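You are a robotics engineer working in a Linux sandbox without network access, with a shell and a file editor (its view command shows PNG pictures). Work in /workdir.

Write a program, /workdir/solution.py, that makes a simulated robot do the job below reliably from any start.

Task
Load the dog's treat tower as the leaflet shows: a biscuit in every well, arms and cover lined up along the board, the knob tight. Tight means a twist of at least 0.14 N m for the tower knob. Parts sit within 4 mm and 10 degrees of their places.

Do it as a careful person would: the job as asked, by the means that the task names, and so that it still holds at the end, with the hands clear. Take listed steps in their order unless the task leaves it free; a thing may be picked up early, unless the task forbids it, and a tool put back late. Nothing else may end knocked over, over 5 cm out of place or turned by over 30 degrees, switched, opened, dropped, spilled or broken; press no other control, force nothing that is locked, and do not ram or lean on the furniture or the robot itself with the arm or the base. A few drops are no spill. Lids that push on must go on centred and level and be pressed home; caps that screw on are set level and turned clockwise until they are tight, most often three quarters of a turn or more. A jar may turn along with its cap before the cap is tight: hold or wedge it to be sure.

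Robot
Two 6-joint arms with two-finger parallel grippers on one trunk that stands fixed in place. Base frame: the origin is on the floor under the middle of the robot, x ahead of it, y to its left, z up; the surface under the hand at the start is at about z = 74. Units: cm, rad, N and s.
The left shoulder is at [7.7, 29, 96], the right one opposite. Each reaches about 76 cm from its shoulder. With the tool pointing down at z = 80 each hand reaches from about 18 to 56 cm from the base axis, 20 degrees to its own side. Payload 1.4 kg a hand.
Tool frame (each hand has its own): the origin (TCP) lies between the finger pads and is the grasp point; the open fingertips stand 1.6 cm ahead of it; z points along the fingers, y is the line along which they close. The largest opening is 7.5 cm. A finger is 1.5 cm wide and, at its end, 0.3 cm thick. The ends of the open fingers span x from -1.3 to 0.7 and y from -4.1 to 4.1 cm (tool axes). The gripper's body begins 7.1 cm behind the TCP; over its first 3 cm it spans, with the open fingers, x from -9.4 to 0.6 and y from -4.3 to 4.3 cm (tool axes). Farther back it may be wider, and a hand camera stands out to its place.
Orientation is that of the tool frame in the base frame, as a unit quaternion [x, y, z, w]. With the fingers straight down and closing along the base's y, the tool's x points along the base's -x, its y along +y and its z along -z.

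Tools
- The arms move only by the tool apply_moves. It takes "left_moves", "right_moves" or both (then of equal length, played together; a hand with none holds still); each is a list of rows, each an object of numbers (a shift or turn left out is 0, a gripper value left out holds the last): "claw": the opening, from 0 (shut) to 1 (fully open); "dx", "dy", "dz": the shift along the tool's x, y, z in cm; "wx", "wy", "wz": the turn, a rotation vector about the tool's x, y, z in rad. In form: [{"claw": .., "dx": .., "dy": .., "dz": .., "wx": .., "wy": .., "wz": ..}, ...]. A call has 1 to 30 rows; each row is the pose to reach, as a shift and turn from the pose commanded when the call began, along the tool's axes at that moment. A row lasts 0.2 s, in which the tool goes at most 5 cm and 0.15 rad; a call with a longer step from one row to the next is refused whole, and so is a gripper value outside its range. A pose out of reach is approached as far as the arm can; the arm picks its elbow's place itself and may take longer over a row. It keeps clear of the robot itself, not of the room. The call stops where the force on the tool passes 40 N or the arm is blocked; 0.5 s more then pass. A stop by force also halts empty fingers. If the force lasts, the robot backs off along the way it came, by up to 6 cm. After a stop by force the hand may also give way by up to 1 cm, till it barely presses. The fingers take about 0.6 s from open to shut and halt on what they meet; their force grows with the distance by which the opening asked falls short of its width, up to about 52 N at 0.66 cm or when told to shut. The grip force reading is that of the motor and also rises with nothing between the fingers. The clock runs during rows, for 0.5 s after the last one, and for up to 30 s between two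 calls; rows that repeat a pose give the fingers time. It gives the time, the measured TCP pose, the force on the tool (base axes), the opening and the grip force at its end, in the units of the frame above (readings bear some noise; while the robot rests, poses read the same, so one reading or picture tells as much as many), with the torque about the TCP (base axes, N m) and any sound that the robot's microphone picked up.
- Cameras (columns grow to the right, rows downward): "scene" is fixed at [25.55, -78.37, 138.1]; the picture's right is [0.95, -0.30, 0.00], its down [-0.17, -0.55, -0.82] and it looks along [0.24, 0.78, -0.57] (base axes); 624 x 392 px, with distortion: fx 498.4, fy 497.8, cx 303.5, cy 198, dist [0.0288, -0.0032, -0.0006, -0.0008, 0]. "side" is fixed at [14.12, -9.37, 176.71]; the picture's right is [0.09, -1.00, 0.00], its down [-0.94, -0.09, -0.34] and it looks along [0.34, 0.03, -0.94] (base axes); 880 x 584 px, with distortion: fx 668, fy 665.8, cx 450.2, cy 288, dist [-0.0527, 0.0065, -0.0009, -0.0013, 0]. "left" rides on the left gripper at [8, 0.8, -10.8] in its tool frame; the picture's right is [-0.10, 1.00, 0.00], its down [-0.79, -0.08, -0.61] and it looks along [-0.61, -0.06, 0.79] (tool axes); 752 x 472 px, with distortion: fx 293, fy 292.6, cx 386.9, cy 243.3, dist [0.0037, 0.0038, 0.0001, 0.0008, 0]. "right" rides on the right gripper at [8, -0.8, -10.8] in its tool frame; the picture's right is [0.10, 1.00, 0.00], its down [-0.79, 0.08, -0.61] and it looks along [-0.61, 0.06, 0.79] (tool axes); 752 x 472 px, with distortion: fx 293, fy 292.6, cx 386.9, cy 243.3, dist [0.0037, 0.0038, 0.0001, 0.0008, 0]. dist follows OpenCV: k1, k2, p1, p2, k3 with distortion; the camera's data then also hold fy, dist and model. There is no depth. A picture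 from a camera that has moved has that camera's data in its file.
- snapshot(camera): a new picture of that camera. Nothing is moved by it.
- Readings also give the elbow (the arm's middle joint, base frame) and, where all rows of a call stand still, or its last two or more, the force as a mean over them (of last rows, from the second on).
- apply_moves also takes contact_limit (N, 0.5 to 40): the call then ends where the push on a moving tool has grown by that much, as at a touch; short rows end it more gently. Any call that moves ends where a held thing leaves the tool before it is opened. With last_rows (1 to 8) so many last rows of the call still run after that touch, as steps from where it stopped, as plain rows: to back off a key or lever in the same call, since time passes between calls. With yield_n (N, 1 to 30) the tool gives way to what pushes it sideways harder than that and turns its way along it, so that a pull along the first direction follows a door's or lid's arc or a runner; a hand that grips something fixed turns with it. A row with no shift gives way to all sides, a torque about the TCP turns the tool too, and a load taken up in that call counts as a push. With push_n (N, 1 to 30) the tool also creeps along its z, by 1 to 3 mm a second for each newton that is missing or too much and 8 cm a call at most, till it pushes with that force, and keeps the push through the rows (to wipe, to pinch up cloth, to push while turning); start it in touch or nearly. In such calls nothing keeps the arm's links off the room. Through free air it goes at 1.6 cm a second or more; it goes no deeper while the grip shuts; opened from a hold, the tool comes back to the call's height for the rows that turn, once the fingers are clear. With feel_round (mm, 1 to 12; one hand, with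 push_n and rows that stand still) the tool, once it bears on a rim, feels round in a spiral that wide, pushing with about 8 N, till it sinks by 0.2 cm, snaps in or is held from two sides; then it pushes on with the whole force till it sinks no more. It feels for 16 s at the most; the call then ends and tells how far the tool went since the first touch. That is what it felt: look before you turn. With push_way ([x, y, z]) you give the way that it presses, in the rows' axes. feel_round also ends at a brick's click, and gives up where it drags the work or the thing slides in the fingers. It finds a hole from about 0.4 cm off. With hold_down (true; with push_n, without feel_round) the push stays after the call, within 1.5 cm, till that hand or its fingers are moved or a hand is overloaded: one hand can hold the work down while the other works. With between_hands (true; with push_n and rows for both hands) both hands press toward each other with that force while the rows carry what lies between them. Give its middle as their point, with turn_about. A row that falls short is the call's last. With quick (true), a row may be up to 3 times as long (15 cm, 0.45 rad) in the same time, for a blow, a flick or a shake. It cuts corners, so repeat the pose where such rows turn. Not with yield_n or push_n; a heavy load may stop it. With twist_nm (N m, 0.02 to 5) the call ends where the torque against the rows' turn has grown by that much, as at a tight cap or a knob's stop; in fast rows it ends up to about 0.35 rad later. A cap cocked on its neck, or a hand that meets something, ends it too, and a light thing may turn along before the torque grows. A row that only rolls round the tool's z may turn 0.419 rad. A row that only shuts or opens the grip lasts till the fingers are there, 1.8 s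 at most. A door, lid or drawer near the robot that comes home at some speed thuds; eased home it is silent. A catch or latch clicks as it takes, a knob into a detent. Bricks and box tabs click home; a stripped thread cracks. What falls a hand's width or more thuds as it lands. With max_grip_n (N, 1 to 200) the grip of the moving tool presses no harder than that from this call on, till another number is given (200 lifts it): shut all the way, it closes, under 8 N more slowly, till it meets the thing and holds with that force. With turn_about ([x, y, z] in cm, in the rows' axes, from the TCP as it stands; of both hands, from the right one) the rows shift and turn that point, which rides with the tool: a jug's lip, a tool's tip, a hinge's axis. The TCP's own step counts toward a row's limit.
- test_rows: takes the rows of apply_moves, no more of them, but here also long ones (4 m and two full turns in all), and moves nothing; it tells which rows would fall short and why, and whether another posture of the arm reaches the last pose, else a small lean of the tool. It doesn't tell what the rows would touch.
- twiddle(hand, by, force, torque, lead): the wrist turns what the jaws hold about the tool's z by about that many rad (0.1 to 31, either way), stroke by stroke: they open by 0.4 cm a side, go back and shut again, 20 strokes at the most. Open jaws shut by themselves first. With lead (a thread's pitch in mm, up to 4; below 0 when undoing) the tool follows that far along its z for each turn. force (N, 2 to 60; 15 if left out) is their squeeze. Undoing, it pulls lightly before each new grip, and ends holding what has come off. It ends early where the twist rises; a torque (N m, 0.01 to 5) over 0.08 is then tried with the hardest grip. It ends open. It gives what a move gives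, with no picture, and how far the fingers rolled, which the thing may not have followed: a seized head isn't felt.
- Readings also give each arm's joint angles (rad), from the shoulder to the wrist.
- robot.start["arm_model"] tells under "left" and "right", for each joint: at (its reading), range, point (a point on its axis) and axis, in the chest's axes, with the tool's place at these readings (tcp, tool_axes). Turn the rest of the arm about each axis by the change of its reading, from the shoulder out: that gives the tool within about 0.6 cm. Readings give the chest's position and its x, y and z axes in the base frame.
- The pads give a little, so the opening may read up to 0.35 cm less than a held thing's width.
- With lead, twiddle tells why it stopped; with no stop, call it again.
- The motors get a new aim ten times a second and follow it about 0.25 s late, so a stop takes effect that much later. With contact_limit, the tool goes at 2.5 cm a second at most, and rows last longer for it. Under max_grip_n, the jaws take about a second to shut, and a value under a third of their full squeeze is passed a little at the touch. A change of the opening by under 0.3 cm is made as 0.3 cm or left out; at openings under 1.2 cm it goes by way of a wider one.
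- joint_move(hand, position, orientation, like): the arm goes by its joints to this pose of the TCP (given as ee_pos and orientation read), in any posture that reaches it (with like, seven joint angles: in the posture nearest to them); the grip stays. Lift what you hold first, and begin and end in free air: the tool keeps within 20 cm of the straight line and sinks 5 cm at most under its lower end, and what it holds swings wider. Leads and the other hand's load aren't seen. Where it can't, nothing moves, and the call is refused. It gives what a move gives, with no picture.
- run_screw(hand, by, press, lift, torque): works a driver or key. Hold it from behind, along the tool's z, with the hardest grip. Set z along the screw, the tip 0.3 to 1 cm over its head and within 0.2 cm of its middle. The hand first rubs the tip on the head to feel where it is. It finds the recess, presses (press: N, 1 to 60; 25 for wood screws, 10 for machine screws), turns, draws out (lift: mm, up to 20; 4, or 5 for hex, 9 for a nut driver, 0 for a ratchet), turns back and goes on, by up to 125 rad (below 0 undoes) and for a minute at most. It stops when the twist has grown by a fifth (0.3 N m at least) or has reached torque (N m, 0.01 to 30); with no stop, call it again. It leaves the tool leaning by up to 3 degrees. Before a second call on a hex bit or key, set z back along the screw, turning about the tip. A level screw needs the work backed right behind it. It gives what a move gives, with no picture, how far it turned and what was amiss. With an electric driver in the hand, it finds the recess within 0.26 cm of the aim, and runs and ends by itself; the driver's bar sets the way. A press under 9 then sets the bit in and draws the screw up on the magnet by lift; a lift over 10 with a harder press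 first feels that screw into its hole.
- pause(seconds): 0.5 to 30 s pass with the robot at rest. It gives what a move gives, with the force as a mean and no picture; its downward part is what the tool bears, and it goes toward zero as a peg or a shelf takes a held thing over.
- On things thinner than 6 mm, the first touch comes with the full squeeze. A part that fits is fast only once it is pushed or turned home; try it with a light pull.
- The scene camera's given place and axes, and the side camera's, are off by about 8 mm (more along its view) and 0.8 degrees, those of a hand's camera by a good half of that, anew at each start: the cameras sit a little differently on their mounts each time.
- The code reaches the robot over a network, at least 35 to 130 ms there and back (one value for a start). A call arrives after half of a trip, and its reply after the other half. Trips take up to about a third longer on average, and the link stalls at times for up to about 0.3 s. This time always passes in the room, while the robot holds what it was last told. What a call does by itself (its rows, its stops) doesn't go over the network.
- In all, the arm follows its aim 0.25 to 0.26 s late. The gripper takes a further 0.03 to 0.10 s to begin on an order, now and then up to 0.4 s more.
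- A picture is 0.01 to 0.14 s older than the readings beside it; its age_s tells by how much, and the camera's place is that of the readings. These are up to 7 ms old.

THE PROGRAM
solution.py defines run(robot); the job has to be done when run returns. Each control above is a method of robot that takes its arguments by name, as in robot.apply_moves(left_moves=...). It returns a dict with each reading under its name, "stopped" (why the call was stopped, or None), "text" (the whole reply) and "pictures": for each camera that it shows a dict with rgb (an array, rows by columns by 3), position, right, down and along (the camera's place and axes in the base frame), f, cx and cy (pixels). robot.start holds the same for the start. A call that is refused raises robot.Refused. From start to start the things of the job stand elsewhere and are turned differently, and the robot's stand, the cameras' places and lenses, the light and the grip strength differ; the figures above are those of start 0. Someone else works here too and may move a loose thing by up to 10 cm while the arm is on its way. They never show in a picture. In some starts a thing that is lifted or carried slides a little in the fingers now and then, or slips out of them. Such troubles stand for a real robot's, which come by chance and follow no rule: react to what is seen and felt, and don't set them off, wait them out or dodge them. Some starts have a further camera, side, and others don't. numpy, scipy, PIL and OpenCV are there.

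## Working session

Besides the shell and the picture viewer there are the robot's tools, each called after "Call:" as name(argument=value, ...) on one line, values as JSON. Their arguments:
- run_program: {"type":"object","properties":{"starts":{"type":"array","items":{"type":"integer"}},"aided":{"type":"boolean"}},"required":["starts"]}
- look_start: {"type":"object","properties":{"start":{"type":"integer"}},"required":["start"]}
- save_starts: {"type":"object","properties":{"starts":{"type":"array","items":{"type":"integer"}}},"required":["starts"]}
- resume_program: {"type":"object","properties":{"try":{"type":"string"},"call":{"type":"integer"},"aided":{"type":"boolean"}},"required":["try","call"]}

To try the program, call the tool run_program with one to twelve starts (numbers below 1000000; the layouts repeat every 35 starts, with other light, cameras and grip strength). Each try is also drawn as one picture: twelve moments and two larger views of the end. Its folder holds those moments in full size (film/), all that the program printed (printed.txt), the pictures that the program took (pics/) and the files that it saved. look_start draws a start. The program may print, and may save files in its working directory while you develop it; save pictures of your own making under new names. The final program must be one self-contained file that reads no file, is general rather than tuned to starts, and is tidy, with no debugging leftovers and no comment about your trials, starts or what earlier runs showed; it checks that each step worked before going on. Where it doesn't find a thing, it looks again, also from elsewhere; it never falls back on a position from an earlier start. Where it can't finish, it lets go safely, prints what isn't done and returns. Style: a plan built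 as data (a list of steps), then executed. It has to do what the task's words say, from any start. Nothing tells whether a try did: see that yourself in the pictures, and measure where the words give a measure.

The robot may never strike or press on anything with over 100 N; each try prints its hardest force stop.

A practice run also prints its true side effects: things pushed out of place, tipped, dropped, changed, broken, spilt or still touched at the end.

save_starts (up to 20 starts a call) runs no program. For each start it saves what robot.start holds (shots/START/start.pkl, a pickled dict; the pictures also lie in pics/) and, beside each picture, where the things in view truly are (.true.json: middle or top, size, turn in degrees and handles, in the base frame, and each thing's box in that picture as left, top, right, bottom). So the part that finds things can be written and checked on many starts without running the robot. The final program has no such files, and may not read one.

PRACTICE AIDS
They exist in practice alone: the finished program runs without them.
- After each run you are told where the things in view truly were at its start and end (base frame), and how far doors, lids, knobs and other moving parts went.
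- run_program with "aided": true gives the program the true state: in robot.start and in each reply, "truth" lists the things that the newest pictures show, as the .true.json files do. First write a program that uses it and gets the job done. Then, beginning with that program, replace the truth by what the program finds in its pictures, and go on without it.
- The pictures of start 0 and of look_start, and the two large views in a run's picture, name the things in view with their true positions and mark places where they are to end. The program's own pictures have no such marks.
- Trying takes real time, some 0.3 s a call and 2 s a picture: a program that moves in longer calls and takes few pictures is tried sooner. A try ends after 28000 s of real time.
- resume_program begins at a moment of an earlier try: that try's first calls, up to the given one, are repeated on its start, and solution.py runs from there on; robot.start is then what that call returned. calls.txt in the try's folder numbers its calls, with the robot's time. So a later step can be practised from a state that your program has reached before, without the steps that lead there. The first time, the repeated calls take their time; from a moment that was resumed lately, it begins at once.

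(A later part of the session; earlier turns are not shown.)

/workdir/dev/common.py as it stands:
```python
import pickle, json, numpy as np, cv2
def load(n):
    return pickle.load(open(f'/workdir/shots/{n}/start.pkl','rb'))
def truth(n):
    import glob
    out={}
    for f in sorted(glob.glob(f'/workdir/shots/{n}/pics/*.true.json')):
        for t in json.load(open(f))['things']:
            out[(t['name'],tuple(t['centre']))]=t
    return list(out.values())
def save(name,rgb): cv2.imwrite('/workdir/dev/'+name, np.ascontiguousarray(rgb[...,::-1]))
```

View /workdir/dev/m_side0.png

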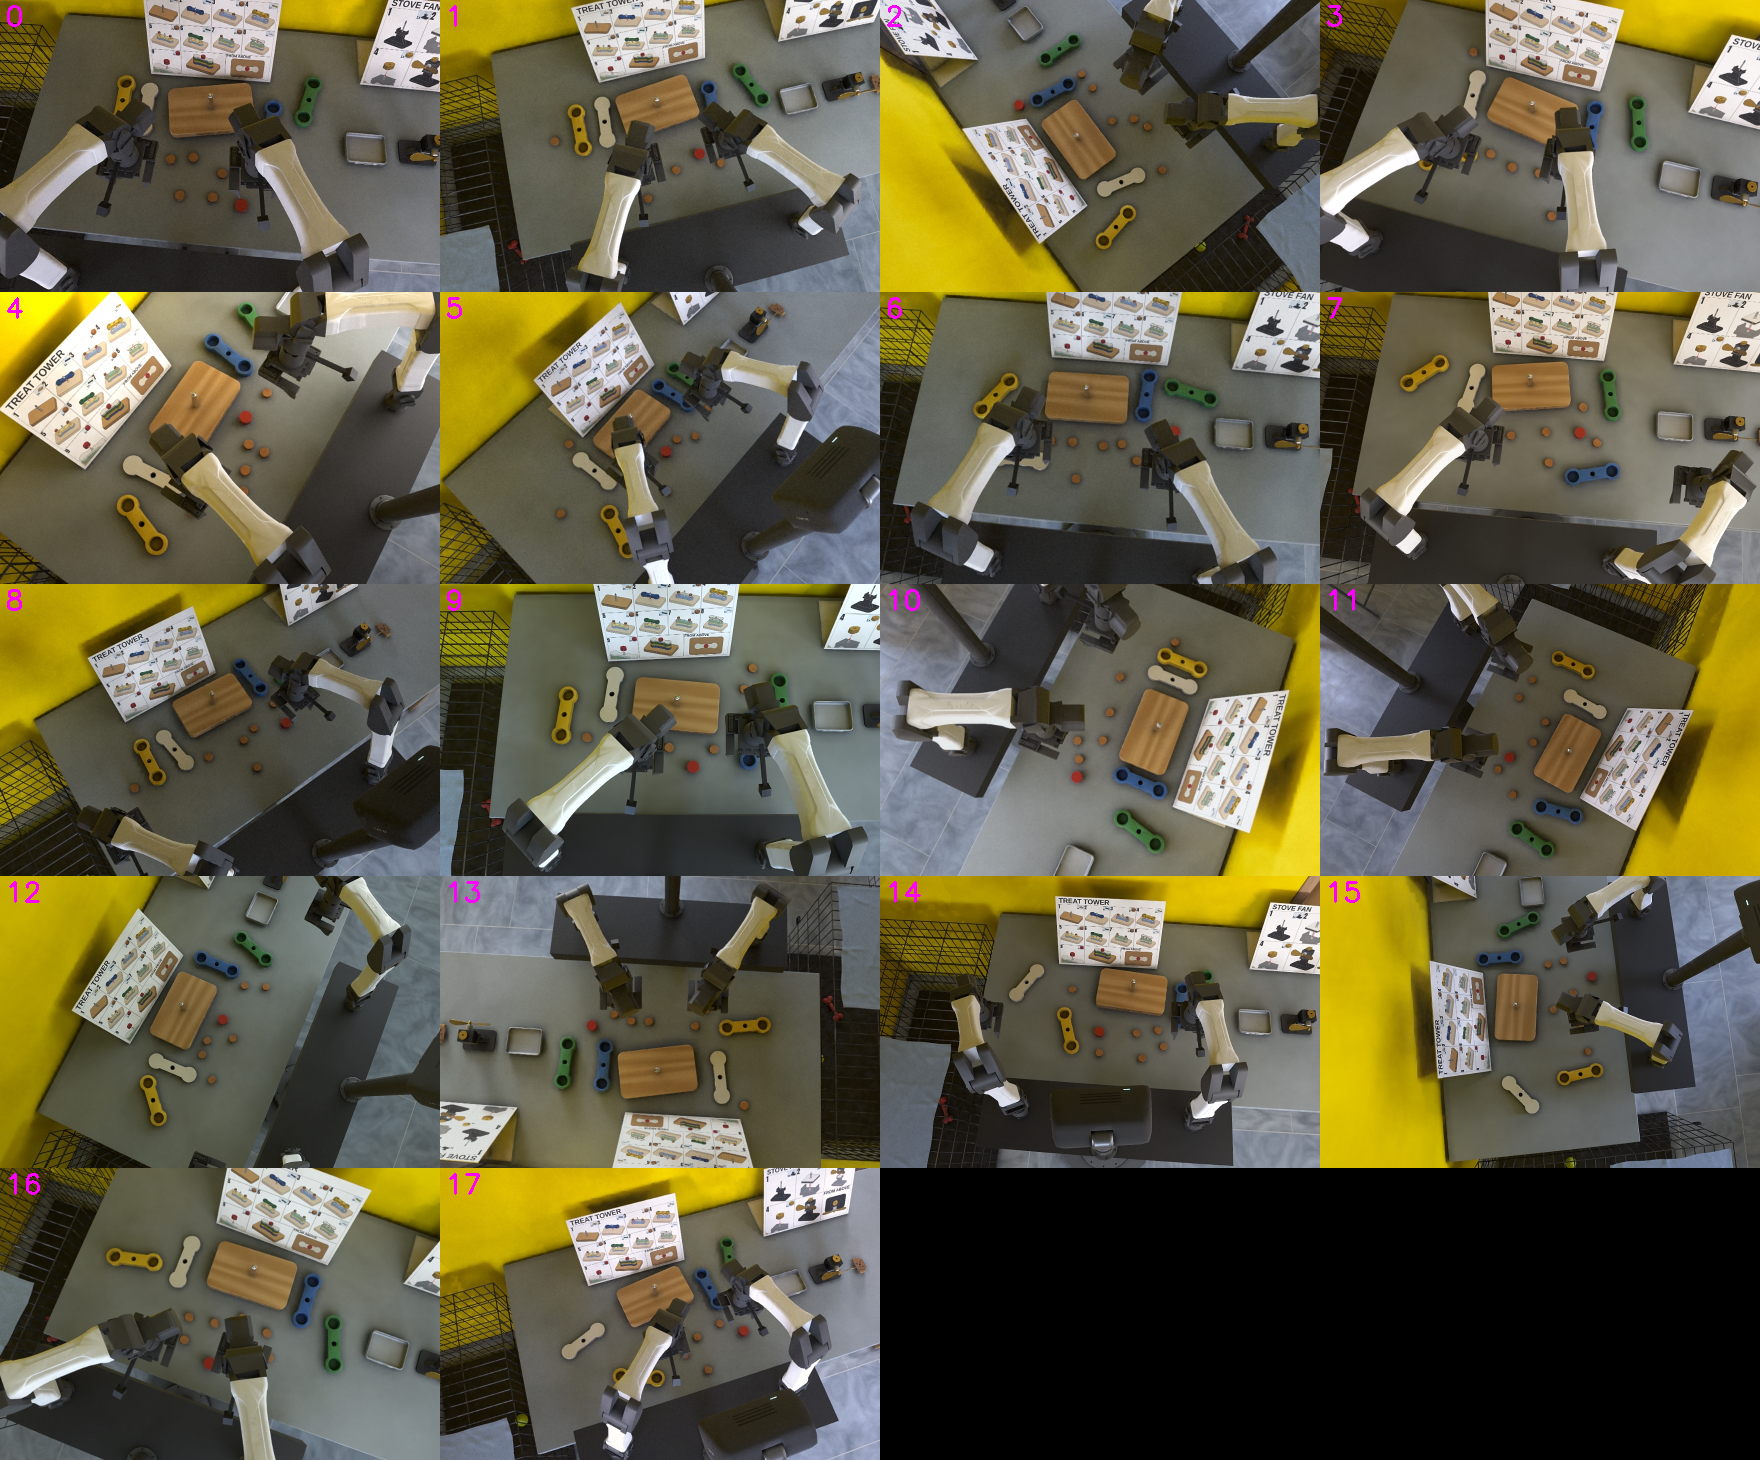

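View /workdir/dev/m_scene0.png

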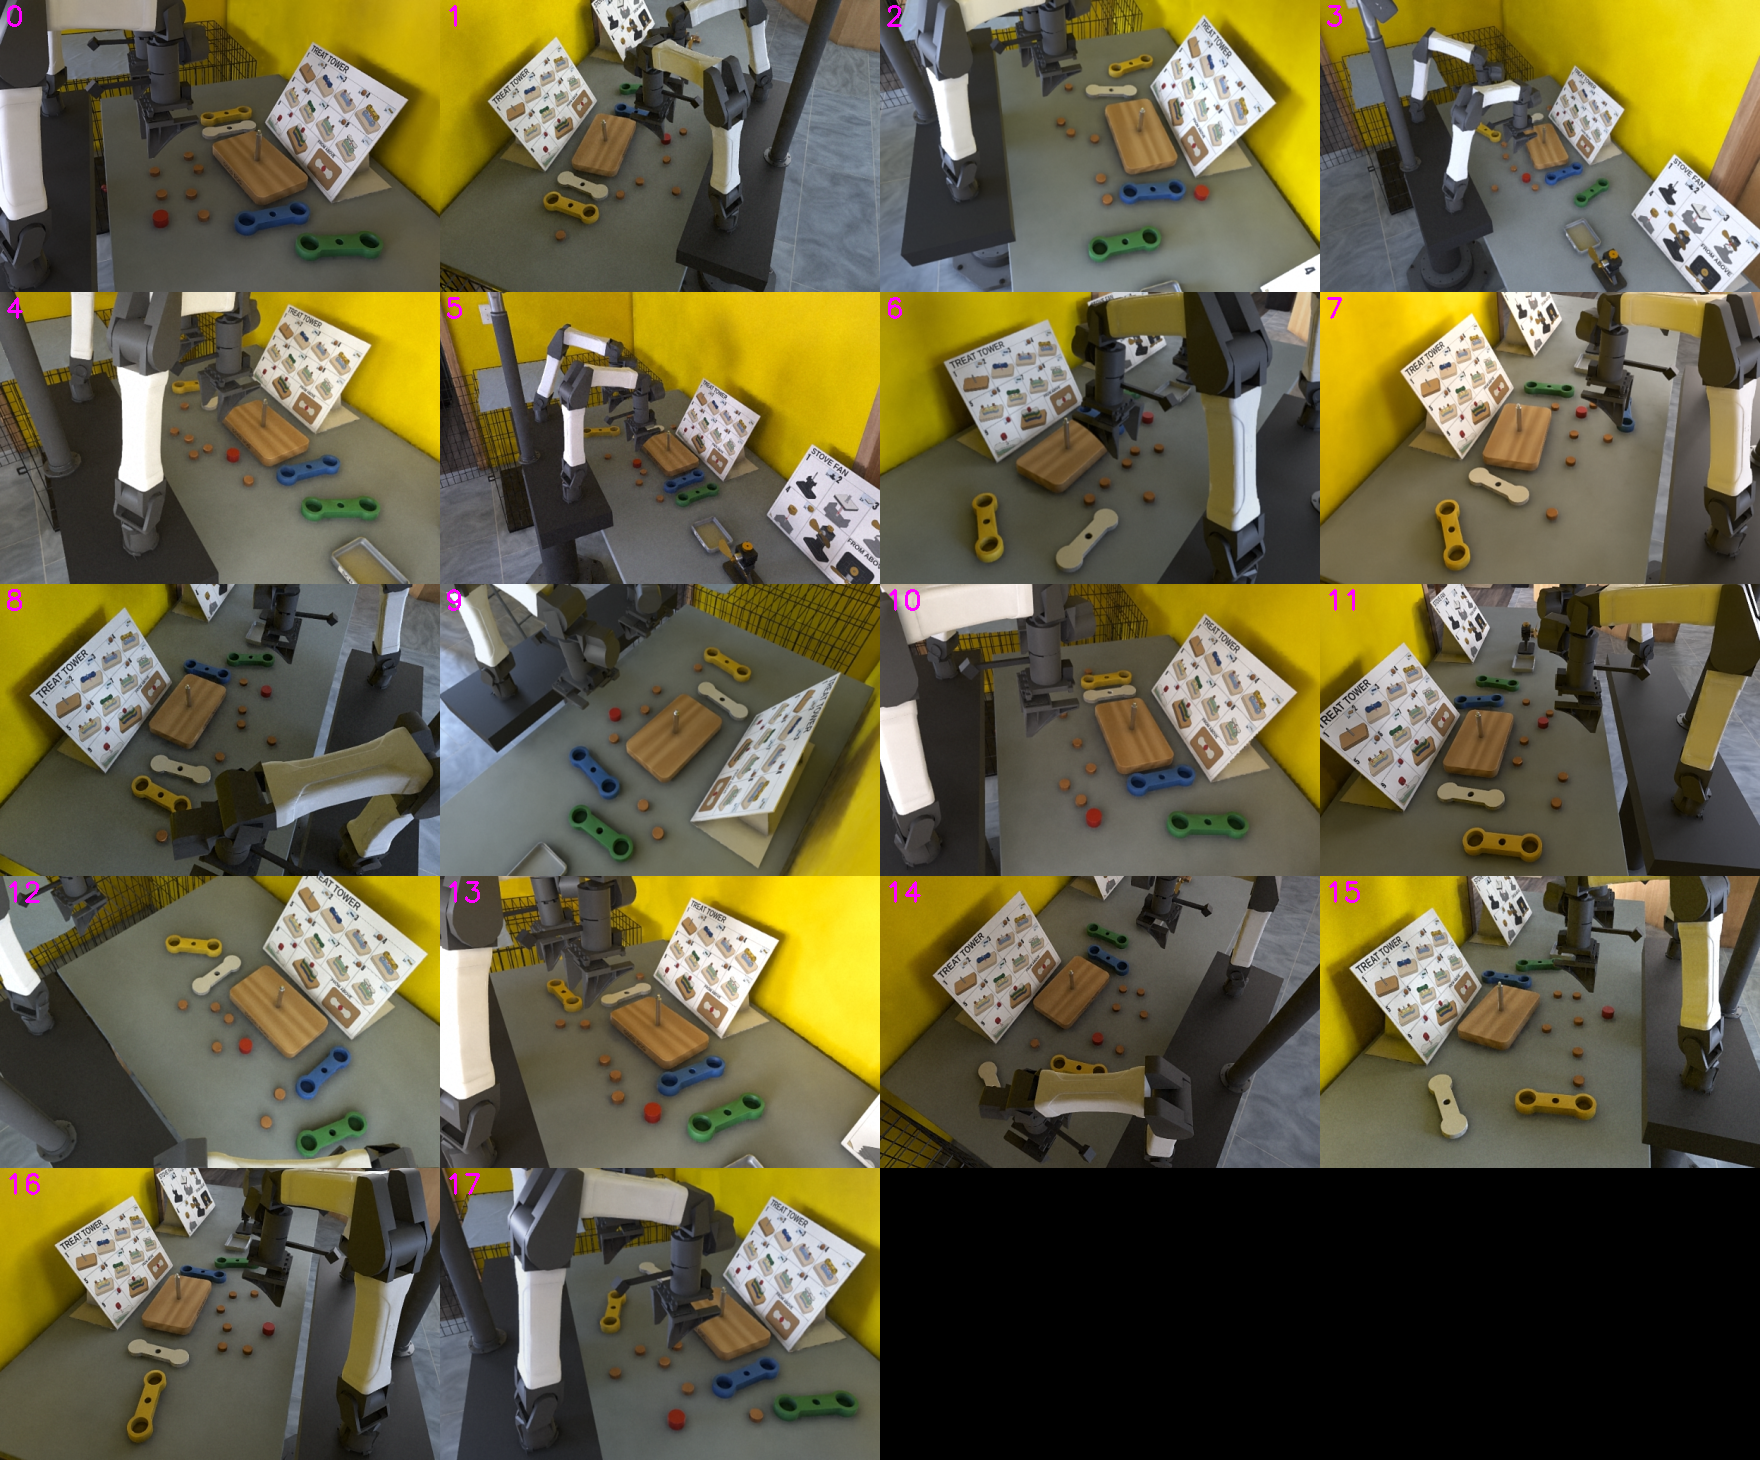

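```bash
cd /workdir/dev; cat > kin.py <<'E'
import numpy as np
from scipy.spatial.transform import Rotation as Rot
def rot(v): return Rot.from_rotvec(v).as_matrix()
class Kin:
    def __init__(s,start,hand):
        m=start['arm_model'][hand]
        s.idx=[i for i in range(7) if m['range'][i][1]>m['range'][i][0]]
        s.at=np.array(m['at'])[s.idx]; s.rng=np.array(m['range'])[s.idx]
        C=np.array(start['chest axes']).T; c=np.array(start['chest position'])
        s.pt=np.array(m['point'])[s.idx]@C.T+c; ax=np.array(m['axis'])[s.idx]@C.T
        s.ax=ax/np.linalg.norm(ax,axis=1)[:,None]
        s.p=C@np.array(m['tcp'])+c; s.R=Rot.from_matrix(C@np.array(m['tool_axes']).T).as_matrix()
    def fk(s,q,full=False):
        R=np.eye(3);t=np.zeros(3);P=[];A=[]
        for i in range(6):
            P.append(R@s.pt[i]+t);A.append(R@s.ax[i])
            r=rot(s.ax[i]*(q[i]-s.at[i])); t=R@(s.pt[i]-r@s.pt[i])+t; R=R@r
        if full: return R@s.p+t,R@s.R,np.array(P),np.array(A)
        return R@s.p+t,R@s.R
    def ik(s,p,R,q=None):
        q=s.at.copy() if q is None else q.copy()
        for it in range(60):
            a,b,P,A=s.fk(q,True)
            e=np.r_[p-a,20*Rot.from_matrix(R@b.T).as_rotvec()]
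            if np.linalg.norm(e)<0.01: break
            J=np.vstack([np.cross(A,a-P).T,20*A.T])
            d=J.T@np.linalg.solve(J@J.T+0.5*np.eye(6),e)
            d*=min(1,0.4/np.abs(d).max())
            q=np.clip(q+d,s.rng[:,0],s.rng[:,1])
        return q,np.linalg.norm(e)
def tool(yaw,tilt):
    R0=np.array([[-1,0,0],[0,1,0],[0,0,-1.]])
    return rot([0,0,yaw])@rot([0,-tilt,0])@R0
E
python3 -c "
from common import *; from kin import *
np.set_printoptions(precision=3,suppress=True,linewidth=150)
for n in (0,1,7):
  s=load(n)
  for h in ('left','right'):
    k=Kin(s,h)
    p,R,P,A=k.fk(np.array([0,0,np.pi/2,np.pi/2,np.pi/2,0]),True)
    print(n,h,p);print(P.round(2).tolist(),A.round(3).tolist(),R.round(3).tolist())
s=load(0);k=Kin(s,'right')
print(tool(0,0.5))
for z in (75.5,80,88):
  for tilt in range(0,70,10):
    row=[]
    for yaw in (0,20,40,60,80,100):
      best=0;q=None
      for r in np.arange(35,80,0.5):
        q,e=k.ik(np.array([6+r,-30,z]),tool(np.radians(yaw),np.radians(tilt)),q)
        if e<0.05: best=r
      row.append(best)
    print(z,tilt,row)
for n in range(35):
  T=truth(n); d=lambda t,sg: np.hypot(t['centre'][0]-6,t['centre'][1]-30*sg)
  g={t['name'].split()[0]:t for t in T}
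  def rel(t,sg): return (t['yaw']-np.degrees(np.arctan2(t['centre'][1]-30*sg,t['centre'][0]-6))+90)%180-90
  print(n,'post L %.0f R %.0f'%(d(g['treat'],1),d(g['treat'],-1)),*['%s %.0f/%.0f'%(c,d(g[c],sg),rel(g[c],sg)) for c,sg in (('blue',-1),('green',-1),('yellow',1),('white',1))],'knob %.0f'%min(d(g['tower'],1),d(g['tower'],-1)),'bisc max %.0f'%max(min(d(t,1),d(t,-1)) for t in T if 'bisc' in t['name']))
"
```

```text
0 left [ 28.114  30.    104.366]
[[6.01, 30.0, 91.9], [8.01, 30.0, 95.99], [8.01, 29.99, 122.39], [32.51, 30.0, 128.39], [36.46, 30.0, 120.99], [32.51, 30.0, 117.46]] [[0.0, 0.0, -1.0], [-0.0, 1.0, 0.0], [-0.0, 1.0, -0.0], [-0.0, 1.0, -0.0], [1.0, 0.0, 0.0], [-0.0, 0.0, 1.0]] [[-1.0, -0.0, 0.0], [-0.0, 1.0, -0.0], [-0.0, -0.0, -1.0]]
0 right [ 28.118 -30.006 104.361]
[[6.01, -30.0, 91.9], [8.01, -30.0, 95.99], [8.0, -30.0, 122.39], [32.51, -30.0, 128.39], [36.46, -30.0, 121.0], [32.51, -30.0, 117.46]] [[0.0, 0.0, 1.0], [-0.0, 1.0, 0.0], [-0.0, 1.0, 0.0], [-0.0, 1.0, 0.0], [-1.0, -0.0, -0.0], [0.0, 0.0, -1.0]] [[-1.0, -0.0, 0.0], [-0.0, 1.0, 0.0], [-0.0, 0.0, -1.0]]
1 left [ 28.126  29.999 104.377]
[[6.02, 30.0, 91.92], [8.02, 29.99, 96.01], [8.02, 30.0, 122.41], [32.52, 29.99, 128.41], [36.47, 29.99, 121.02], [32.52, 29.99, 117.48]] [[0.0, 0.0, -1.0], [0.0, 1.0, 0.0], [0.0, 1.0, 0.0], [0.0, 1.0, 0.0], [1.0, -0.0, 0.0], [0.0, 0.0, 1.0]] [[-1.0, 0.0, -0.0], [0.0, 1.0, -0.0], [0.0, -0.0, -1.0]]
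1 right [ 28.119 -29.997 104.378]
[[6.02, -30.0, 91.92], [8.02, -29.99, 96.01], [8.02, -30.0, 122.41], [32.53, -30.0, 128.41], [36.47, -30.0, 121.01], [32.52, -30.0, 117.48]] [[0.0, 0.0, 1.0], [-0.0, 1.0, 0.0], [-0.0, 1.0, -0.0], [-0.0, 1.0, 0.0], [-1.0, -0.0, 0.0], [-0.0, -0.0, -1.0]] [[-1.0, 0.0, -0.0], [0.0, 1.0, -0.0], [0.0, -0.0, -1.0]]
7 left [ 28.112  29.991 104.374]
[[6.01, 29.99, 91.91], [8.01, 29.99, 96.0], [8.01, 29.99, 122.4], [32.51, 29.99, 128.4], [36.46, 29.99, 121.0], [32.51, 29.99, 117.47]] [[0.0, 0.0, -1.0], [-0.0, 1.0, 0.0], [-0.0, 1.0, 0.0], [-0.0, 1.0, 0.0], [1.0, 0.0, 0.0], [-0.0, -0.0, 1.0]] [[-1.0, -0.0, 0.0], [-0.0, 1.0, 0.0], [-0.0, 0.0, -1.0]]
7 right [ 28.118 -30.009 104.372]
[[6.01, -30.01, 91.91], [8.01, -30.0, 96.0], [8.01, -30.01, 122.4], [32.51, -30.0, 128.39], [36.47, -30.01, 121.0], [32.51, -30.01, 117.46]] [[0.0, 0.0, 1.0], [-0.0, 1.0, 0.0], [-0.0, 1.0, 0.0], [-0.0, 1.0, 0.0], [-1.0, -0.0, 0.0], [0.0, -0.0, -1.0]] [[-1.0, 0.0, 0.0], [0.0, 1.0, -0.0], [-0.0, -0.0, -1.0]]
[[-0.878  0.     0.479]
 [ 0.     1.     0.   ]
 [-0.479  0.    -0.878]]
75.5 0 [np.float64(49.0), np.float64(49.0), np.float64(50.0), np.float64(51.0), np.float64(52.5), np.float64(54.0)]
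75.5 10 [np.float64(53.0), np.float64(53.0), np.float64(53.0), np.float64(53.5), np.float64(53.5), np.float64(53.5)]
75.5 20 [np.float64(57.5), np.float64(57.0), np.float64(56.5), np.float64(55.5), np.float64(54.0), np.float64(52.5)]
75.5 30 [np.float64(61.5), np.float64(61.0), np.float64(59.5), np.float64(57.5), np.float64(54.5), np.float64(51.0)]
75.5 40 [np.float64(65.5), np.float64(65.0), np.float64(62.5), np.float64(59.0), np.float64(54.5), np.float64(49.5)]
75.5 50 [np.float64(69.0), np.float64(68.0), np.float64(65.5), np.float64(60.5), np.float64(54.0), 0]
75.5 60 [np.float64(72.0), np.float64(71.0), np.float64(68.0), np.float64(62.5), np.float64(53.5), 0]
80 0 [np.float64(48.5), np.float64(48.5), np.float64(49.5), np.float64(50.5), np.float64(52.0), np.float64(53.5)]
80 10 [np.float64(52.5), np.float64(52.5), np.float64(52.5), np.float64(52.5), np.float64(53.0), np.float64(53.0)]
80 20 [np.float64(57.0), np.float64(56.5), np.float64(56.0), np.float64(55.0), np.float64(53.5), np.float64(52.0)]
80 30 [np.float64(61.0), np.float64(60.5), np.float64(59.0), np.float64(57.0), np.float64(54.0), np.float64(50.5)]
80 40 [np.float64(65.5), np.float64(64.5), np.float64(62.5), np.float64(58.5), np.float64(54.0), np.float64(48.5)]
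80 50 [np.float64(69.0), np.float64(68.0), np.float64(65.5), np.float64(60.5), np.float64(54.0), 0]
80 60 [np.float64(72.0), np.float64(71.0), np.float64(68.0), np.float64(62.0), np.float64(53.5), 0]
88 0 [np.float64(46.0), np.float64(46.5), np.float64(47.0), np.float64(48.0), np.float64(49.5), np.float64(51.0)]
88 10 [np.float64(50.5), np.float64(50.5), np.float64(50.5), np.float64(50.5), np.float64(50.5), np.float64(50.0)]
88 20 [np.float64(55.0), np.float64(54.5), np.float64(54.0), np.float64(53.0), np.float64(51.0), np.float64(49.0)]
88 30 [np.float64(59.5), np.float64(59.0), np.float64(57.5), np.float64(55.0), np.float64(51.5), np.float64(47.0)]
88 40 [np.float64(64.0), np.float64(63.0), np.float64(61.0), np.float64(57.0), np.float64(52.0), np.float64(44.0)]
88 50 [np.float64(68.0), np.float64(67.0), np.float64(64.0), np.float64(59.0), np.float64(52.0), 0]
88 60 [np.float64(71.5), np.float64(70.5), np.float64(67.0), np.float64(61.0), np.float64(51.5), 0]
0 post L 64 R 63 blue 53/-13 green 63/-11 yellow 57/3 white 56/10 knob 30 bisc max 47
1 post L 56 R 62 blue 49/-20 green 51/24 yellow 49/-6 white 50/1 knob 39 bisc max 49
2 post L 70 R 56 blue 51/-2 green 42/25 yellow 63/19 white 55/8 knob 65 bisc max 43
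3 post L 63 R 58 blue 53/-3 green 59/23 yellow 32/-45 white 55/15 knob 37 bisc max 71
4 post L 58 R 57 blue 51/-18 green 49/-19 yellow 43/-26 white 49/14 knob 42 bisc max 42
5 post L 62 R 55 blue 47/4 green 48/10 yellow 27/-6 white 51/22 knob 40 bisc max 65
6 post L 59 R 67 blue 61/-23 green 60/73 yellow 54/-47 white 32/-89 knob 46 bisc max 48
7 post L 64 R 65 blue 28/89 green 57/8 yellow 60/-60 white 56/-3 knob 43 bisc max 53
8 post L 66 R 64 blue 60/-6 green 46/29 yellow 51/-5 white 51/18 knob 36 bisc max 47
9 post L 57 R 51 blue 34/-9 green 48/16 yellow 41/-9 white 51/8 knob 32 bisc max 59
10 post L 61 R 62 blue 58/-12 green 62/-12 yellow 54/-1 white 54/8 knob 36 bisc max 49
11 post L 62 R 64 blue 62/1 green 57/-6 yellow 43/-11 white 54/1 knob 41 bisc max 51
12 post L 67 R 64 blue 54/-4 green 44/-7 yellow 54/-50 white 54/15 knob 48 bisc max 52
13 post L 59 R 58 blue 50/-10 green 49/5 yellow 31/-83 white 51/17 knob 35 bisc max 61
14 post L 63 R 57 blue 48/-8 green 55/11 yellow 35/38 white 54/-39 knob 41 bisc max 53
15 post L 60 R 63 blue 60/-12 green 49/22 yellow 30/-1 white 56/-61 knob 31 bisc max 45
16 post L 69 R 59 blue 54/3 green 45/37 yellow 47/-78 white 56/18 knob 32 bisc max 44
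17 post L 60 R 62 blue 51/-2 green 61/-10 yellow 27/-83 white 44/-72 knob 29 bisc max 47
18 post L 65 R 62 blue 52/-17 green 59/-14 yellow 67/-31 white 57/4 knob 42 bisc max 49
19 post L 59 R 58 blue 49/-8 green 48/34 yellow 35/42 white 57/88 knob 27 bisc max 48
20 post L 64 R 57 blue 50/-4 green 52/-26 yellow 58/4 white 47/18 knob 35 bisc max 43
21 post L 69 R 62 blue 51/-2 green 56/-2 yellow 52/13 white 54/16 knob 29 bisc max 52
22 post L 57 R 62 blue 52/-17 green 55/10 yellow 53/-2 white 52/1 knob 40 bisc max 44
23 post L 76 R 63 blue 59/10 green 70/-11 yellow 53/-11 white 59/-3 knob 38 bisc max 48
24 post L 61 R 66 blue 59/-5 green 41/6 yellow 53/-77 white 54/-0 knob 43 bisc max 41
25 post L 64 R 57 blue 49/-4 green 47/16 yellow 56/-18 white 51/10 knob 38 bisc max 44
26 post L 62 R 60 blue 48/-8 green 54/14 yellow 44/-5 white 53/7 knob 46 bisc max 52
27 post L 66 R 57 blue 34/8 green 68/89 yellow 50/10 white 54/31 knob 38 bisc max 54
28 post L 62 R 63 blue 57/5 green 56/10 yellow 63/-5 white 53/8 knob 45 bisc max 49
29 post L 59 R 50 blue 54/3 green 59/-7 yellow 52/28 white 52/24 knob 37 bisc max 42
30 post L 61 R 59 blue 55/-5 green 59/-22 yellow 51/-18 white 53/17 knob 38 bisc max 44
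31 post L 56 R 60 blue 32/-8 green 38/-3 yellow 67/-57 white 45/61 knob 40 bisc max 51
32 post L 68 R 52 blue 56/1 green 47/55 yellow 43/-4 white 58/28 knob 35 bisc max 46
33 post L 65 R 59 blue 55/-5 green 58/1 yellow 54/-16 white 54/18 knob 26 bisc max 48
34 post L 61 R 66 blue 55/-17 green 60/23 yellow 64/20 white 51/4 knob 33 bisc max 48
```

```bash
cd /workdir/dev; cat > explib.py <<'E'
import pickle, time
LOG=[]
def rec(tag,r):
    LOG.append((tag,r)); print('---',tag,'pics',list(r.get('pictures',{})),'stopped',r.get('stopped'))
    return r
def dump(): pickle.dump(LOG,open('log.pkl','wb'))
def jm(robot,h,p,R,tag=''):
    try:
        r=rec('jm '+tag,robot.joint_move(hand=h,position=[float(x) for x in p],orientation=[float(x) for x in Rot.from_matrix(R).as_quat()]))
    except robot.Refused as e:
        print('refused',tag,e); return None
    Rm=Rot.from_quat(r[h+'_orientation']).as_matrix()
    print('  t',r['time'],'err',np.round(np.array(r[h+'_ee_pos'])-p,2),np.degrees(Rot.from_matrix(Rm@R.T).as_rotvec()).round(1),r[h+'_wrist_force'],r[h+'_joint angles'])
    return r
E
cat > e1.py <<'E'
def run(robot):
    D=np.radians
    print(robot.start.keys()); print([m for m in dir(robot) if not m.startswith('_')])
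    t=time.time()
    r=rec('noop',robot.apply_moves(right_moves=[{}])); print(r['text'],r.keys(),time.time()-t)
    r=rec('snap',robot.snapshot(camera='right')); print(r['text'],r.keys(),time.time()-t)
    r=jm(robot,'left',[30,35,100],tool(0,0)); print(r['text'])
    for tag,p,R in [('knob',[31,-13.3,80],tool(D(30),0)),('up',[33,-13.3,95],tool(D(30),0)),('blue',[55,-21,86],tool(D(0),D(25))),
                    ('up',[52,-15,94],tool(D(20),D(25))),('post',[57,-4,91],tool(D(28),D(40))),('post2',[52,-6,95],tool(D(28),D(25))),('post3',[50,-6,88],tool(D(28),D(25))),
                    ('over',[45,-10,105],tool(D(28),D(10)))]:
        jm(robot,'right',p,R,tag)
        if tag!='up':
            rec('snap '+tag,robot.snapshot(camera='right'))
    rec('scene',robot.snapshot(camera='scene'))
    jm(robot,'right',[35,-10,90],tool(D(0),D(0)),tag)
    jm(robot,'left',[35,12,92],tool(D(-90),D(35)),tag)
    rec('l',robot.snapshot(camera='left'))
    r=rec('close',robot.apply_moves(right_moves=[{'claw':0}]));print(r['text'])
    jm(robot,'right',[35,-10,90],tool(D(90),D(0)),tag)
    rec('l',robot.snapshot(camera='left'))
    rec('l',robot.snapshot(camera='scene'))
    print(robot.test_rows(right_moves=[{'dx':-40},{'dx':-60}]))
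    dump()
E
cat kin.py explib.py e1.py > ../solution.py
```

```text
(no output)
```

Call:
run_program(starts=[0], aided=true)

```text
start 0: the program ran to its end; ended at 16 s after 26 calls; force stops 0; side effects: none; picture: runs/004_start0/film.png
truly, at the start (base frame, cm): treat tower board middle [62.0, -0.9, 80.4], turned -79.0 degrees; blue swivel arm middle [57.8, -21.2, 75.2], turned -3.0 degrees; dog biscuit middle [32.5, 5.8, 74.7], turned -61.0 degrees; dog biscuit middle [43.8, 10.2, 74.7], turned 168.0 degrees; yellow swivel arm middle [62.5, 29.1, 75.2], turned 2.0 degrees; dog biscuit middle [32.8, -4.4, 74.7], turned 62.0 degrees; dog biscuit middle [45.0, 3.1, 74.7], turned 107.0 degrees; green swivel arm middle [68.6, -33.4, 75.2], turned 166.0 degrees; dog biscuit middle [41.6, -15.1, 74.7], turned 24.0 degrees; dog biscuit middle [40.5, -6.5, 74.7], turned 153.0 degrees; white swivel cover middle [60.9, 20.9, 74.7], turned 1.0 degrees; tower knob middle [31.0, -13.3, 75.2], turned -70.0 degrees
truly, at the end (base frame, cm): treat tower board middle [62.0, -0.9, 80.4], turned -79.0 degrees; blue swivel arm middle [57.8, -21.2, 75.2], turned -3.0 degrees; dog biscuit middle [32.5, 5.8, 74.7], turned -61.0 degrees; dog biscuit middle [43.8, 10.2, 74.7], turned 168.0 degrees; yellow swivel arm middle [62.5, 29.1, 75.2], turned 2.0 degrees; dog biscuit middle [32.8, -4.4, 74.7], turned 62.0 degrees; dog biscuit middle [45.0, 3.1, 74.7], turned 107.0 degrees; green swivel arm middle [68.6, -33.4, 75.2], turned 166.0 degrees; dog biscuit middle [41.6, -15.1, 74.7], turned 24.0 degrees; dog biscuit middle [40.5, -6.5, 74.7], turned 153.0 degrees; white swivel cover middle [60.9, 20.9, 74.7], turned 1.0 degrees; tower knob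 middle [31.0, -13.3, 75.2], turned -70.0 degrees
orce: 34.1
right_joint angles: [0.536, 0.497, 0.0, 1.529, 1.107, 1.559, 0.527]
right_elbow: [18.5, -22.59, 119.21]
right joints allow a turn about the tool's z of: [1.571, -2.618]
chest position: [0.01, 0.0, 95.99]
chest axes: [[1.0, 0.0, 0.0], [0.0, 1.0, 0.0], [0.0, 0.0, 1.0]]
--- jm over pics [] stopped None
  t 15.7 err [-0.4   0.15 -0.6 ] [-0.5  1.3 -5.4] [3.3, 2.0, -0.4] [0.698, 0.473, 0.0, 1.583, 1.108, 1.56, -0.778]
--- l pics ['left'] stopped None
--- l pics ['scene'] stopped None
{'stopped': None, 'text': 'right hand would fall short: row 1, 2 (row 1: the arm would meet the other arm; short by 30.9 cm and 0.0 rad; no clear posture reaches the last pose from here)', 'right hand would fall short': 'row 1, 2 (row 1: the arm would meet the other arm; short by 30.9 cm and 0.0 rad; no clear posture reaches the last pose from here)', 'truth': [{'name': 'treat tower board', 'centre': [62.0, -0.9, 80.4], 'size': [28.0, 17.0, 12.9], 'yaw': -79.0, 'tilt': 0, 'foot_top_z': [74.0, 86.9]}, {'name': 'blue swivel arm', 'centre': [57.8, -21.2, 75.2], 'size': [19.5, 5.8, 2.4], 'yaw': -3.0, 'tilt': 0, 'foot_top_z': [74.0, 76.4]}, {'name': 'dog biscuit', 'centre': [32.5, 5.8, 74.7], 'size': [3.0, 3.0, 1.5], 'yaw': -61.0, 'tilt': 0, 'foot_top_z': [74.0, 75.5]}, {'name': 'dog biscuit', 'centre': [43.8, 10.2, 74.7], 'size': [3.0, 3.0, 1.5], 'yaw': 168.0, 'tilt': 0, 'foot_top_z': [74.0, 75.5]}, {'name': 'yellow swivel arm', 'centre': [62.5, 29.1, 75.2], 'size': [19.5, 5.8, 2.4], 'yaw': 2.0, 'tilt': 0, 'foot_top_z': [74.0, 76.4]}, {'name': 'dog biscuit', 'centre': [32.8, -4.4, 74.7], 'size': [3.0, 3.0, 1.5], 'yaw': 62.0, 'tilt': 0, 'foot_top_z': [74.0, 75.5]}, {'name': 'dog biscuit', 'centre': [45.0, 3.1, 74.7], 'size': [3.0, 3.0, 1.5],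 'yaw': 107.0, 'tilt': 0, 'foot_top_z': [74.0, 75.5]}, {'name': 'green swivel arm', 'centre': [68.6, -33.4, 75.2], 'size': [19.5, 5.8, 2.4], 'yaw': 166.0, 'tilt': 0, 'foot_top_z': [74.0, 76.4]}, {'name': 'dog biscuit', 'centre': [41.6, -15.1, 74.7], 'size': [3.0, 3.0, 1.5], 'yaw': 24.0, 'tilt': 0, 'foot_top_z': [74.0, 75.5]}, {'name': 'dog biscuit', 'centre': [40.5, -6.5, 74.7], 'size': [3.0, 3.0, 1.5], 'yaw': 153.0, 'tilt': 0, 'foot_top_z': [74.0, 75.5]}, {'name': 'white swivel cover', 'centre': [60.9, 20.9, 74.7], 'size': [19.5, 5.8, 1.4], 'yaw': 1.0, 'tilt': 0, 'foot_top_z': [74.0, 75.4]}, {'name': 'tower knob', 'centre': [31.0, -13.3, 75.2], 'size': [3.9, 3.9, 2.4], 'yaw': -70.0, 'tilt': 0, 'foot_top_z': [74.0, 76.4]}], 'pictures': {}}
```

```bash
cd /workdir/runs/004_start0; ls . pics; cut -c1-700 printed.txt | head -120; cat calls.txt | head -30
```

```text
.:
calls.txt
film
film.png
log.pkl
pics
printed.txt
solution.py

pics:
000_left.json
000_left.png
000_right.json
000_right.png
000_scene.json
000_scene.png
000_side.json
000_side.png
002_right.json
002_right.png
005_right.json
005_right.png
009_right.json
009_right.png
012_right.json
012_right.png
014_right.json
014_right.png
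016_right.json
016_right.png
018_right.json
018_right.png
019_scene.json
019_scene.png
022_left.json
022_left.png
025_left.json
025_left.png
027_scene.json
027_scene.png
dict_keys(['stopped', 'text', 'time', 'left_ee_pos', 'left_orientation', 'left_wrist_force', 'left_wrist_torque', 'left_finger_gap', 'left_grip_force', 'left_joint angles', 'left_elbow', 'right_ee_pos', 'right_orientation', 'right_wrist_force', 'right_wrist_torque', 'right_finger_gap', 'right_grip_force', 'right_joint angles', 'right_elbow', 'chest position', 'chest axes', 'truth', 'pictures', 'arm_model'])
['Refused', 'start']
--- noop pics [] stopped None
time: 0.8
left_ee_pos: [30.26, 14.48, 96.63]
left_orientation: [0.008, 1.0, 0.002, 0.006]
left_wrist_force: [-0.5, -0.3, -0.5]
left_mean force: [0.33, 0.14, 0.05]
left_wrist_torque: [0.0, 0.02, 0.02]
left_finger_gap: 7.5
left_grip_force: 0.0
left_joint angles: [0.504, 0.199, 0.0, 1.658, 1.276, 1.581, 0.489]
left_elbow: [12.31, 26.5, 121.91]
right_ee_pos: [29.79, -14.9, 98.81]
right_orientation: [-0.005, 1.0, 0.008, -0.003]
right_wrist_force: [0.0, 0.6, 0.7]
right_mean force: [-0.21, -0.25, -0.21]
right_wrist_torque: [-0.04, 0.01, 0.0]
right_finger_gap: 7.5
right_grip_force: 0.0
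right_joint angles: [0.485, 0.18, 0.0, 1.597, 1.361, 1.555, 0.475]
right_elbow: [12.01, -26.89, 121.99]
right joints allow a turn about the tool's z of: [1.571, -2.618]
chest position: [0.01, 0.0, 95.99]
chest axes: [[1.0, 0.0, 0.0], [0.0, 1.0, 0.0], [0.0, 0.0, 1.0]] dict_keys(['stopped', 'text', 'time', 'left_ee_pos', 'left_orientation', 'left_wrist_force', 'left_mean force', 'left_wrist_torque', 'left_finger_gap', 'left_grip_force', 'left_joint angles', 'left_elbow', 'right_ee_pos', 'right_orientation', 'right_wrist_force', 'right_mean force', 'right_wrist_torque', 'right_finger_gap', 'right_grip_force', 'right_joint angles', 'right_elbow', "right joints allow a turn about the tool's z of", 'chest position', 'chest axes', 'truth', 'pictures']) 1.0280041694641113
--- snap pics ['right'] stopped None
taken dict_keys(['stopped', 'text', 'taken', 'truth', 'pictures']) 1.9366393089294434
--- jm  pics [] stopped None
  t 2.3 err [ 0.85  0.09 -0.03] [ 0.8 -1.1  2.9] [2.1, -0.4, 1.4] [-0.173, 0.077, 0.0, 1.663, 1.379, 1.583, -0.122]
time: 2.3
left_ee_pos: [30.85, 35.09, 99.97]
left_orientation: [-0.025, 1.0, 0.007, 0.01]
left_wrist_force: [2.1, -0.4, 1.4]
left_wrist_torque: [0.02, -0.04, 0.0]
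left_finger_gap: 7.5
left_grip_force: 0.0
left_joint angles: [-0.173, 0.077, 0.0, 1.663, 1.379, 1.583, -0.122]
left_elbow: [10.0, 30.72, 122.31]
right_ee_pos: [29.79, -14.89, 98.81]
right_orientation: [-0.005, 1.0, 0.008, -0.003]
right_wrist_force: [-0.4, -0.5, 0.0]
right_wrist_torque: [0.03, 0.0, 0.03]
right_finger_gap: 7.5
right_grip_force: 0.1
right_joint angles: [0.485, 0.18, 0.0, 1.597, 1.361, 1.555, 0.475]
right_elbow: [12.01, -26.89, 121.99]
chest position: [0.01, 0.0, 95.99]
chest axes: [[1.0, 0.0001, 0.0], [-0.0001, 1.0, 0.0], [0.0, 0.0, 1.0]]
--- jm knob pics [] stopped None
  t 3.3 err [-1.77 -0.67  0.34] [-2.   4.3 -3.3] [0.8, 0.4, -0.3] [0.578, 0.494, 0.0, 1.97, 0.759, 1.557, 0.112]
--- snap knob pics ['right'] stopped None
--- jm up pics [] stopped None
  t 4.6 err [ 1.1   1.28 -0.17] [ 2.9 -3.3 -0.5] [-1.7, -0.3, -0.9] [0.557, 0.339, 0.0, 1.543, 1.185, 1.559, 0.044]
--- jm blue pics [] stopped None
  t 5.7 err [-2.13 -1.22 -0.93] [-0.8  4.7  0.6] [-3.1, -2.5, -1.7] [0.176, 0.709, 0.0, 1.379, 0.709, 1.641, 0.148]
--- snap blue pics ['right'] stopped None
--- jm up pics [] stopped None
  t 6.7 err [ 0.79  0.27 -1.32] [ 0.3 -0.7 -2.4] [-0.8, 1.7, -1.3] [0.316, 0.628, 0.0, 1.225, 0.838, 1.574, 0.01]
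--- jm post pics [] stopped None
  t 7.7 err [-1.77 -0.52 -0.78] [-1.9  3.6  0. ] [-4.2, -0.8, -1.8] [0.476, 0.745, 0.0, 1.19, 0.579, 1.564, -0.009]
--- snap post pics ['right'] stopped None
--- jm post2 pics [] stopped None
  t 8.9 err [1.45 0.78 2.08] [ 3.  -5.2  0.2] [-5.1, -4.2, -1.5] [0.48, 0.757, 0.0, 0.862, 0.979, 1.56, -0.009]
--- snap post2 pics ['right'] stopped None
--- jm post3 pics [] stopped None
  t 10.2 err [-1.21 -0.97 -2.47] [-2.4  5.3  0.5] [5.5, 2.9, -1.0] [0.49, 0.761, 0.0, 1.267, 0.777, 1.562, -0.003]
--- snap post3 pics ['right'] stopped None
refused over it found no way there; nothing moved
--- snap over pics ['right'] stopped None
--- scene pics ['scene'] stopped None
--- jm over pics [] stopped None
  t 11.7 err [ 1.23  0.41 -0.29] [ 1.8 -1.9  4.1] [1.1, 0.2, 1.1] [0.534, 0.497, 0.0, 1.527, 1.073, 1.559, 0.463]
--- jm over pics [] stopped None
  t 12.9 err [-0.73  0.86  0.36] [3.  3.  4.5] [0.0, -0.6, 2.2] [0.398, 0.11, 0.0, 1.953, 0.841, 1.059, -1.018]
--- l pics ['left'] stopped None
--- close pics [] stopped None
time: 14.3
left_ee_pos: [35.07, 12.11, 92.62]
left_orientation: [0.671, 0.68, -0.205, 0.212]
left_wrist_force: [0.4, -0.1, 0.7]
left_mean force: [-0.15, -0.1, 0.97]
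left_wrist_torque: [0.07, 0.06, 0.05]
left_finger_gap: 7.5
left_grip_force: 0.0
left_joint angles: [0.398, 0.11, 0.0, 1.953, 0.806, 1.031, -1.082]
left_elbow: [10.5, 28.1, 122.22]
right_ee_pos: [35.43, -9.76, 89.77]
right_orientation: [-0.004, 1.0, 0.008, 0.002]
right_wrist_force: [1.7, 0.4, -0.4]
right_mean force: [1.99, 0.43, 0.23]
right_wrist_torque: [0.06, -0.04, 0.02]
right_finger_gap: 0.0
right_grip_force: 34.1
right_joint angles: [0.536, 0.497, 0.0, 1.529, 1.107, 1.559, 0.527]
right_elbow: [18.5, -22.59, 119.21]
right joints allow a turn about the tool's z of: [1.571, -2.618]
chest position: [0.01, 0.0, 95.99]
chest axes: [[1.0, 0.0, 0.0], [0.0, 1.0, 0.0], [0.0, 0.0, 1.0]]
--- jm over pics [] stopped None
  t 15.7 err [-0.4   0.15 -0.6 ] [-0.5  1.3 -5.4] [3.3, 2.0, -0.4] [0.698, 0.473, 0.0, 1.583, 1.108, 1.56, -0.778]
--- l pics ['left'] stopped None
--- l pics ['scene'] stopped None
{'stopped': None, 'text': 'right hand would fall short: row 1, 2 (row 1: the arm would meet the other arm; short by 30.9 cm and 0.0 rad; no clear posture reaches the last pose from here)', 'right hand would fall short': 'row 1, 2 (row 1: the arm would meet the other arm; short by 30.9 cm and 0.0 rad; no clear posture reaches the last pose from here)', 'truth': [{'name': 'treat tower board', 'centre': [62.0, -0.9, 80.4], 'size': [28.0, 17.0, 12.9], 'yaw': -79.0, 'tilt': 0, 'foot_top_z': [74.0, 86.9]}, {'name': 'blue swivel arm', 'centre': [57.8, -21.2, 75.2], 'size': [19.5, 5.8, 2.4], 'yaw': -3.0, 'tilt': 0, 'foot_top_z': [74.0, 76.4]}, {'name': 'dog biscuit', 'centre': [32.5, 5.8, 74.7], 'si
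1 0.8 s apply_moves
2 1.0 s snapshot
3 2.3 s joint_move
4 3.3 s joint_move
5 3.5 s snapshot
6 4.6 s joint_move
7 5.7 s joint_move
8 5.8 s snapshot
9 6.7 s joint_move
10 7.7 s joint_move
11 7.8 s snapshot
12 8.9 s joint_move
13 9.0 s snapshot
14 10.2 s joint_move
15 10.3 s snapshot
16 10.6 s snapshot
17 10.7 s snapshot
18 11.7 s joint_move
19 12.9 s joint_move
20 13.1 s snapshot
21 14.3 s apply_moves
22 15.7 s joint_move
23 15.8 s snapshot
24 15.9 s snapshot
25 16.1 s test_rows
```

View /workdir/runs/004_start0/film.png

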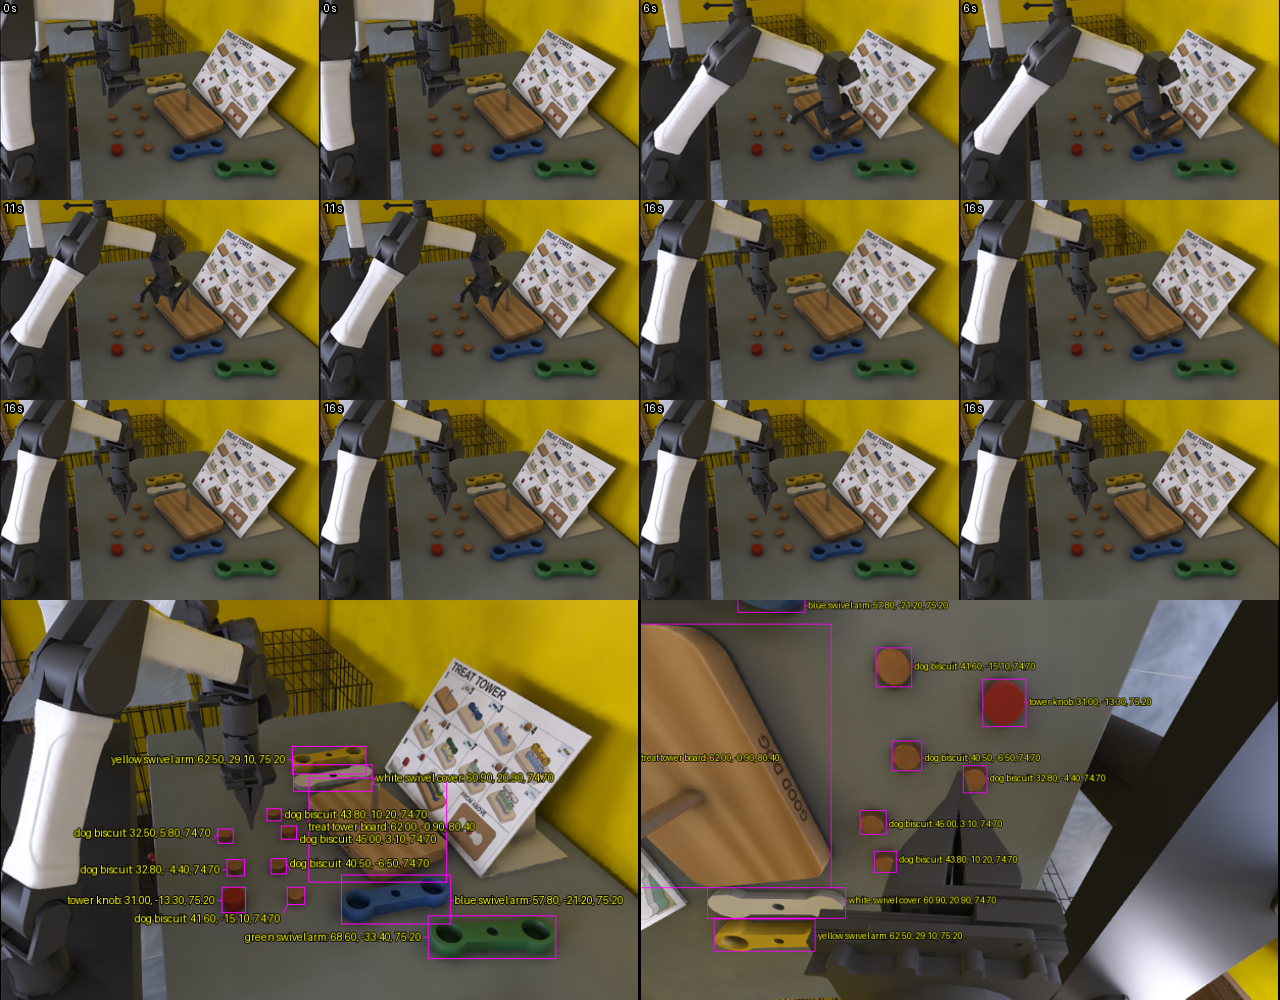

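```bash
cd /workdir/dev; cat >> common.py <<'E'
def mont(ims,name,cols=2,scale=1):
    ims=[cv2.resize(a,None,fx=scale,fy=scale,interpolation=cv2.INTER_CUBIC if scale>1 else cv2.INTER_AREA) for a in ims]
    h=max(a.shape[0] for a in ims); w=max(a.shape[1] for a in ims)
    ims=[np.pad(a,((0,h-a.shape[0]),(0,w-a.shape[1]),(0,0))) for a in ims]
    while len(ims)%cols: ims.append(np.zeros_like(ims[0]))
    save(name,np.vstack([np.hstack(ims[i:i+cols]) for i in range(0,len(ims),cols)]))
def rd(f): return cv2.imread(f)[...,::-1].copy()
E
python3 -c "
from common import *
d='/workdir/runs/004_start0/pics/'
mont([rd(d+f+'.png') for f in ['005_right','009_right','012_right','014_right','016_right','022_left']],'a.png',2,1.2)
"
```

```text
(no output)
```

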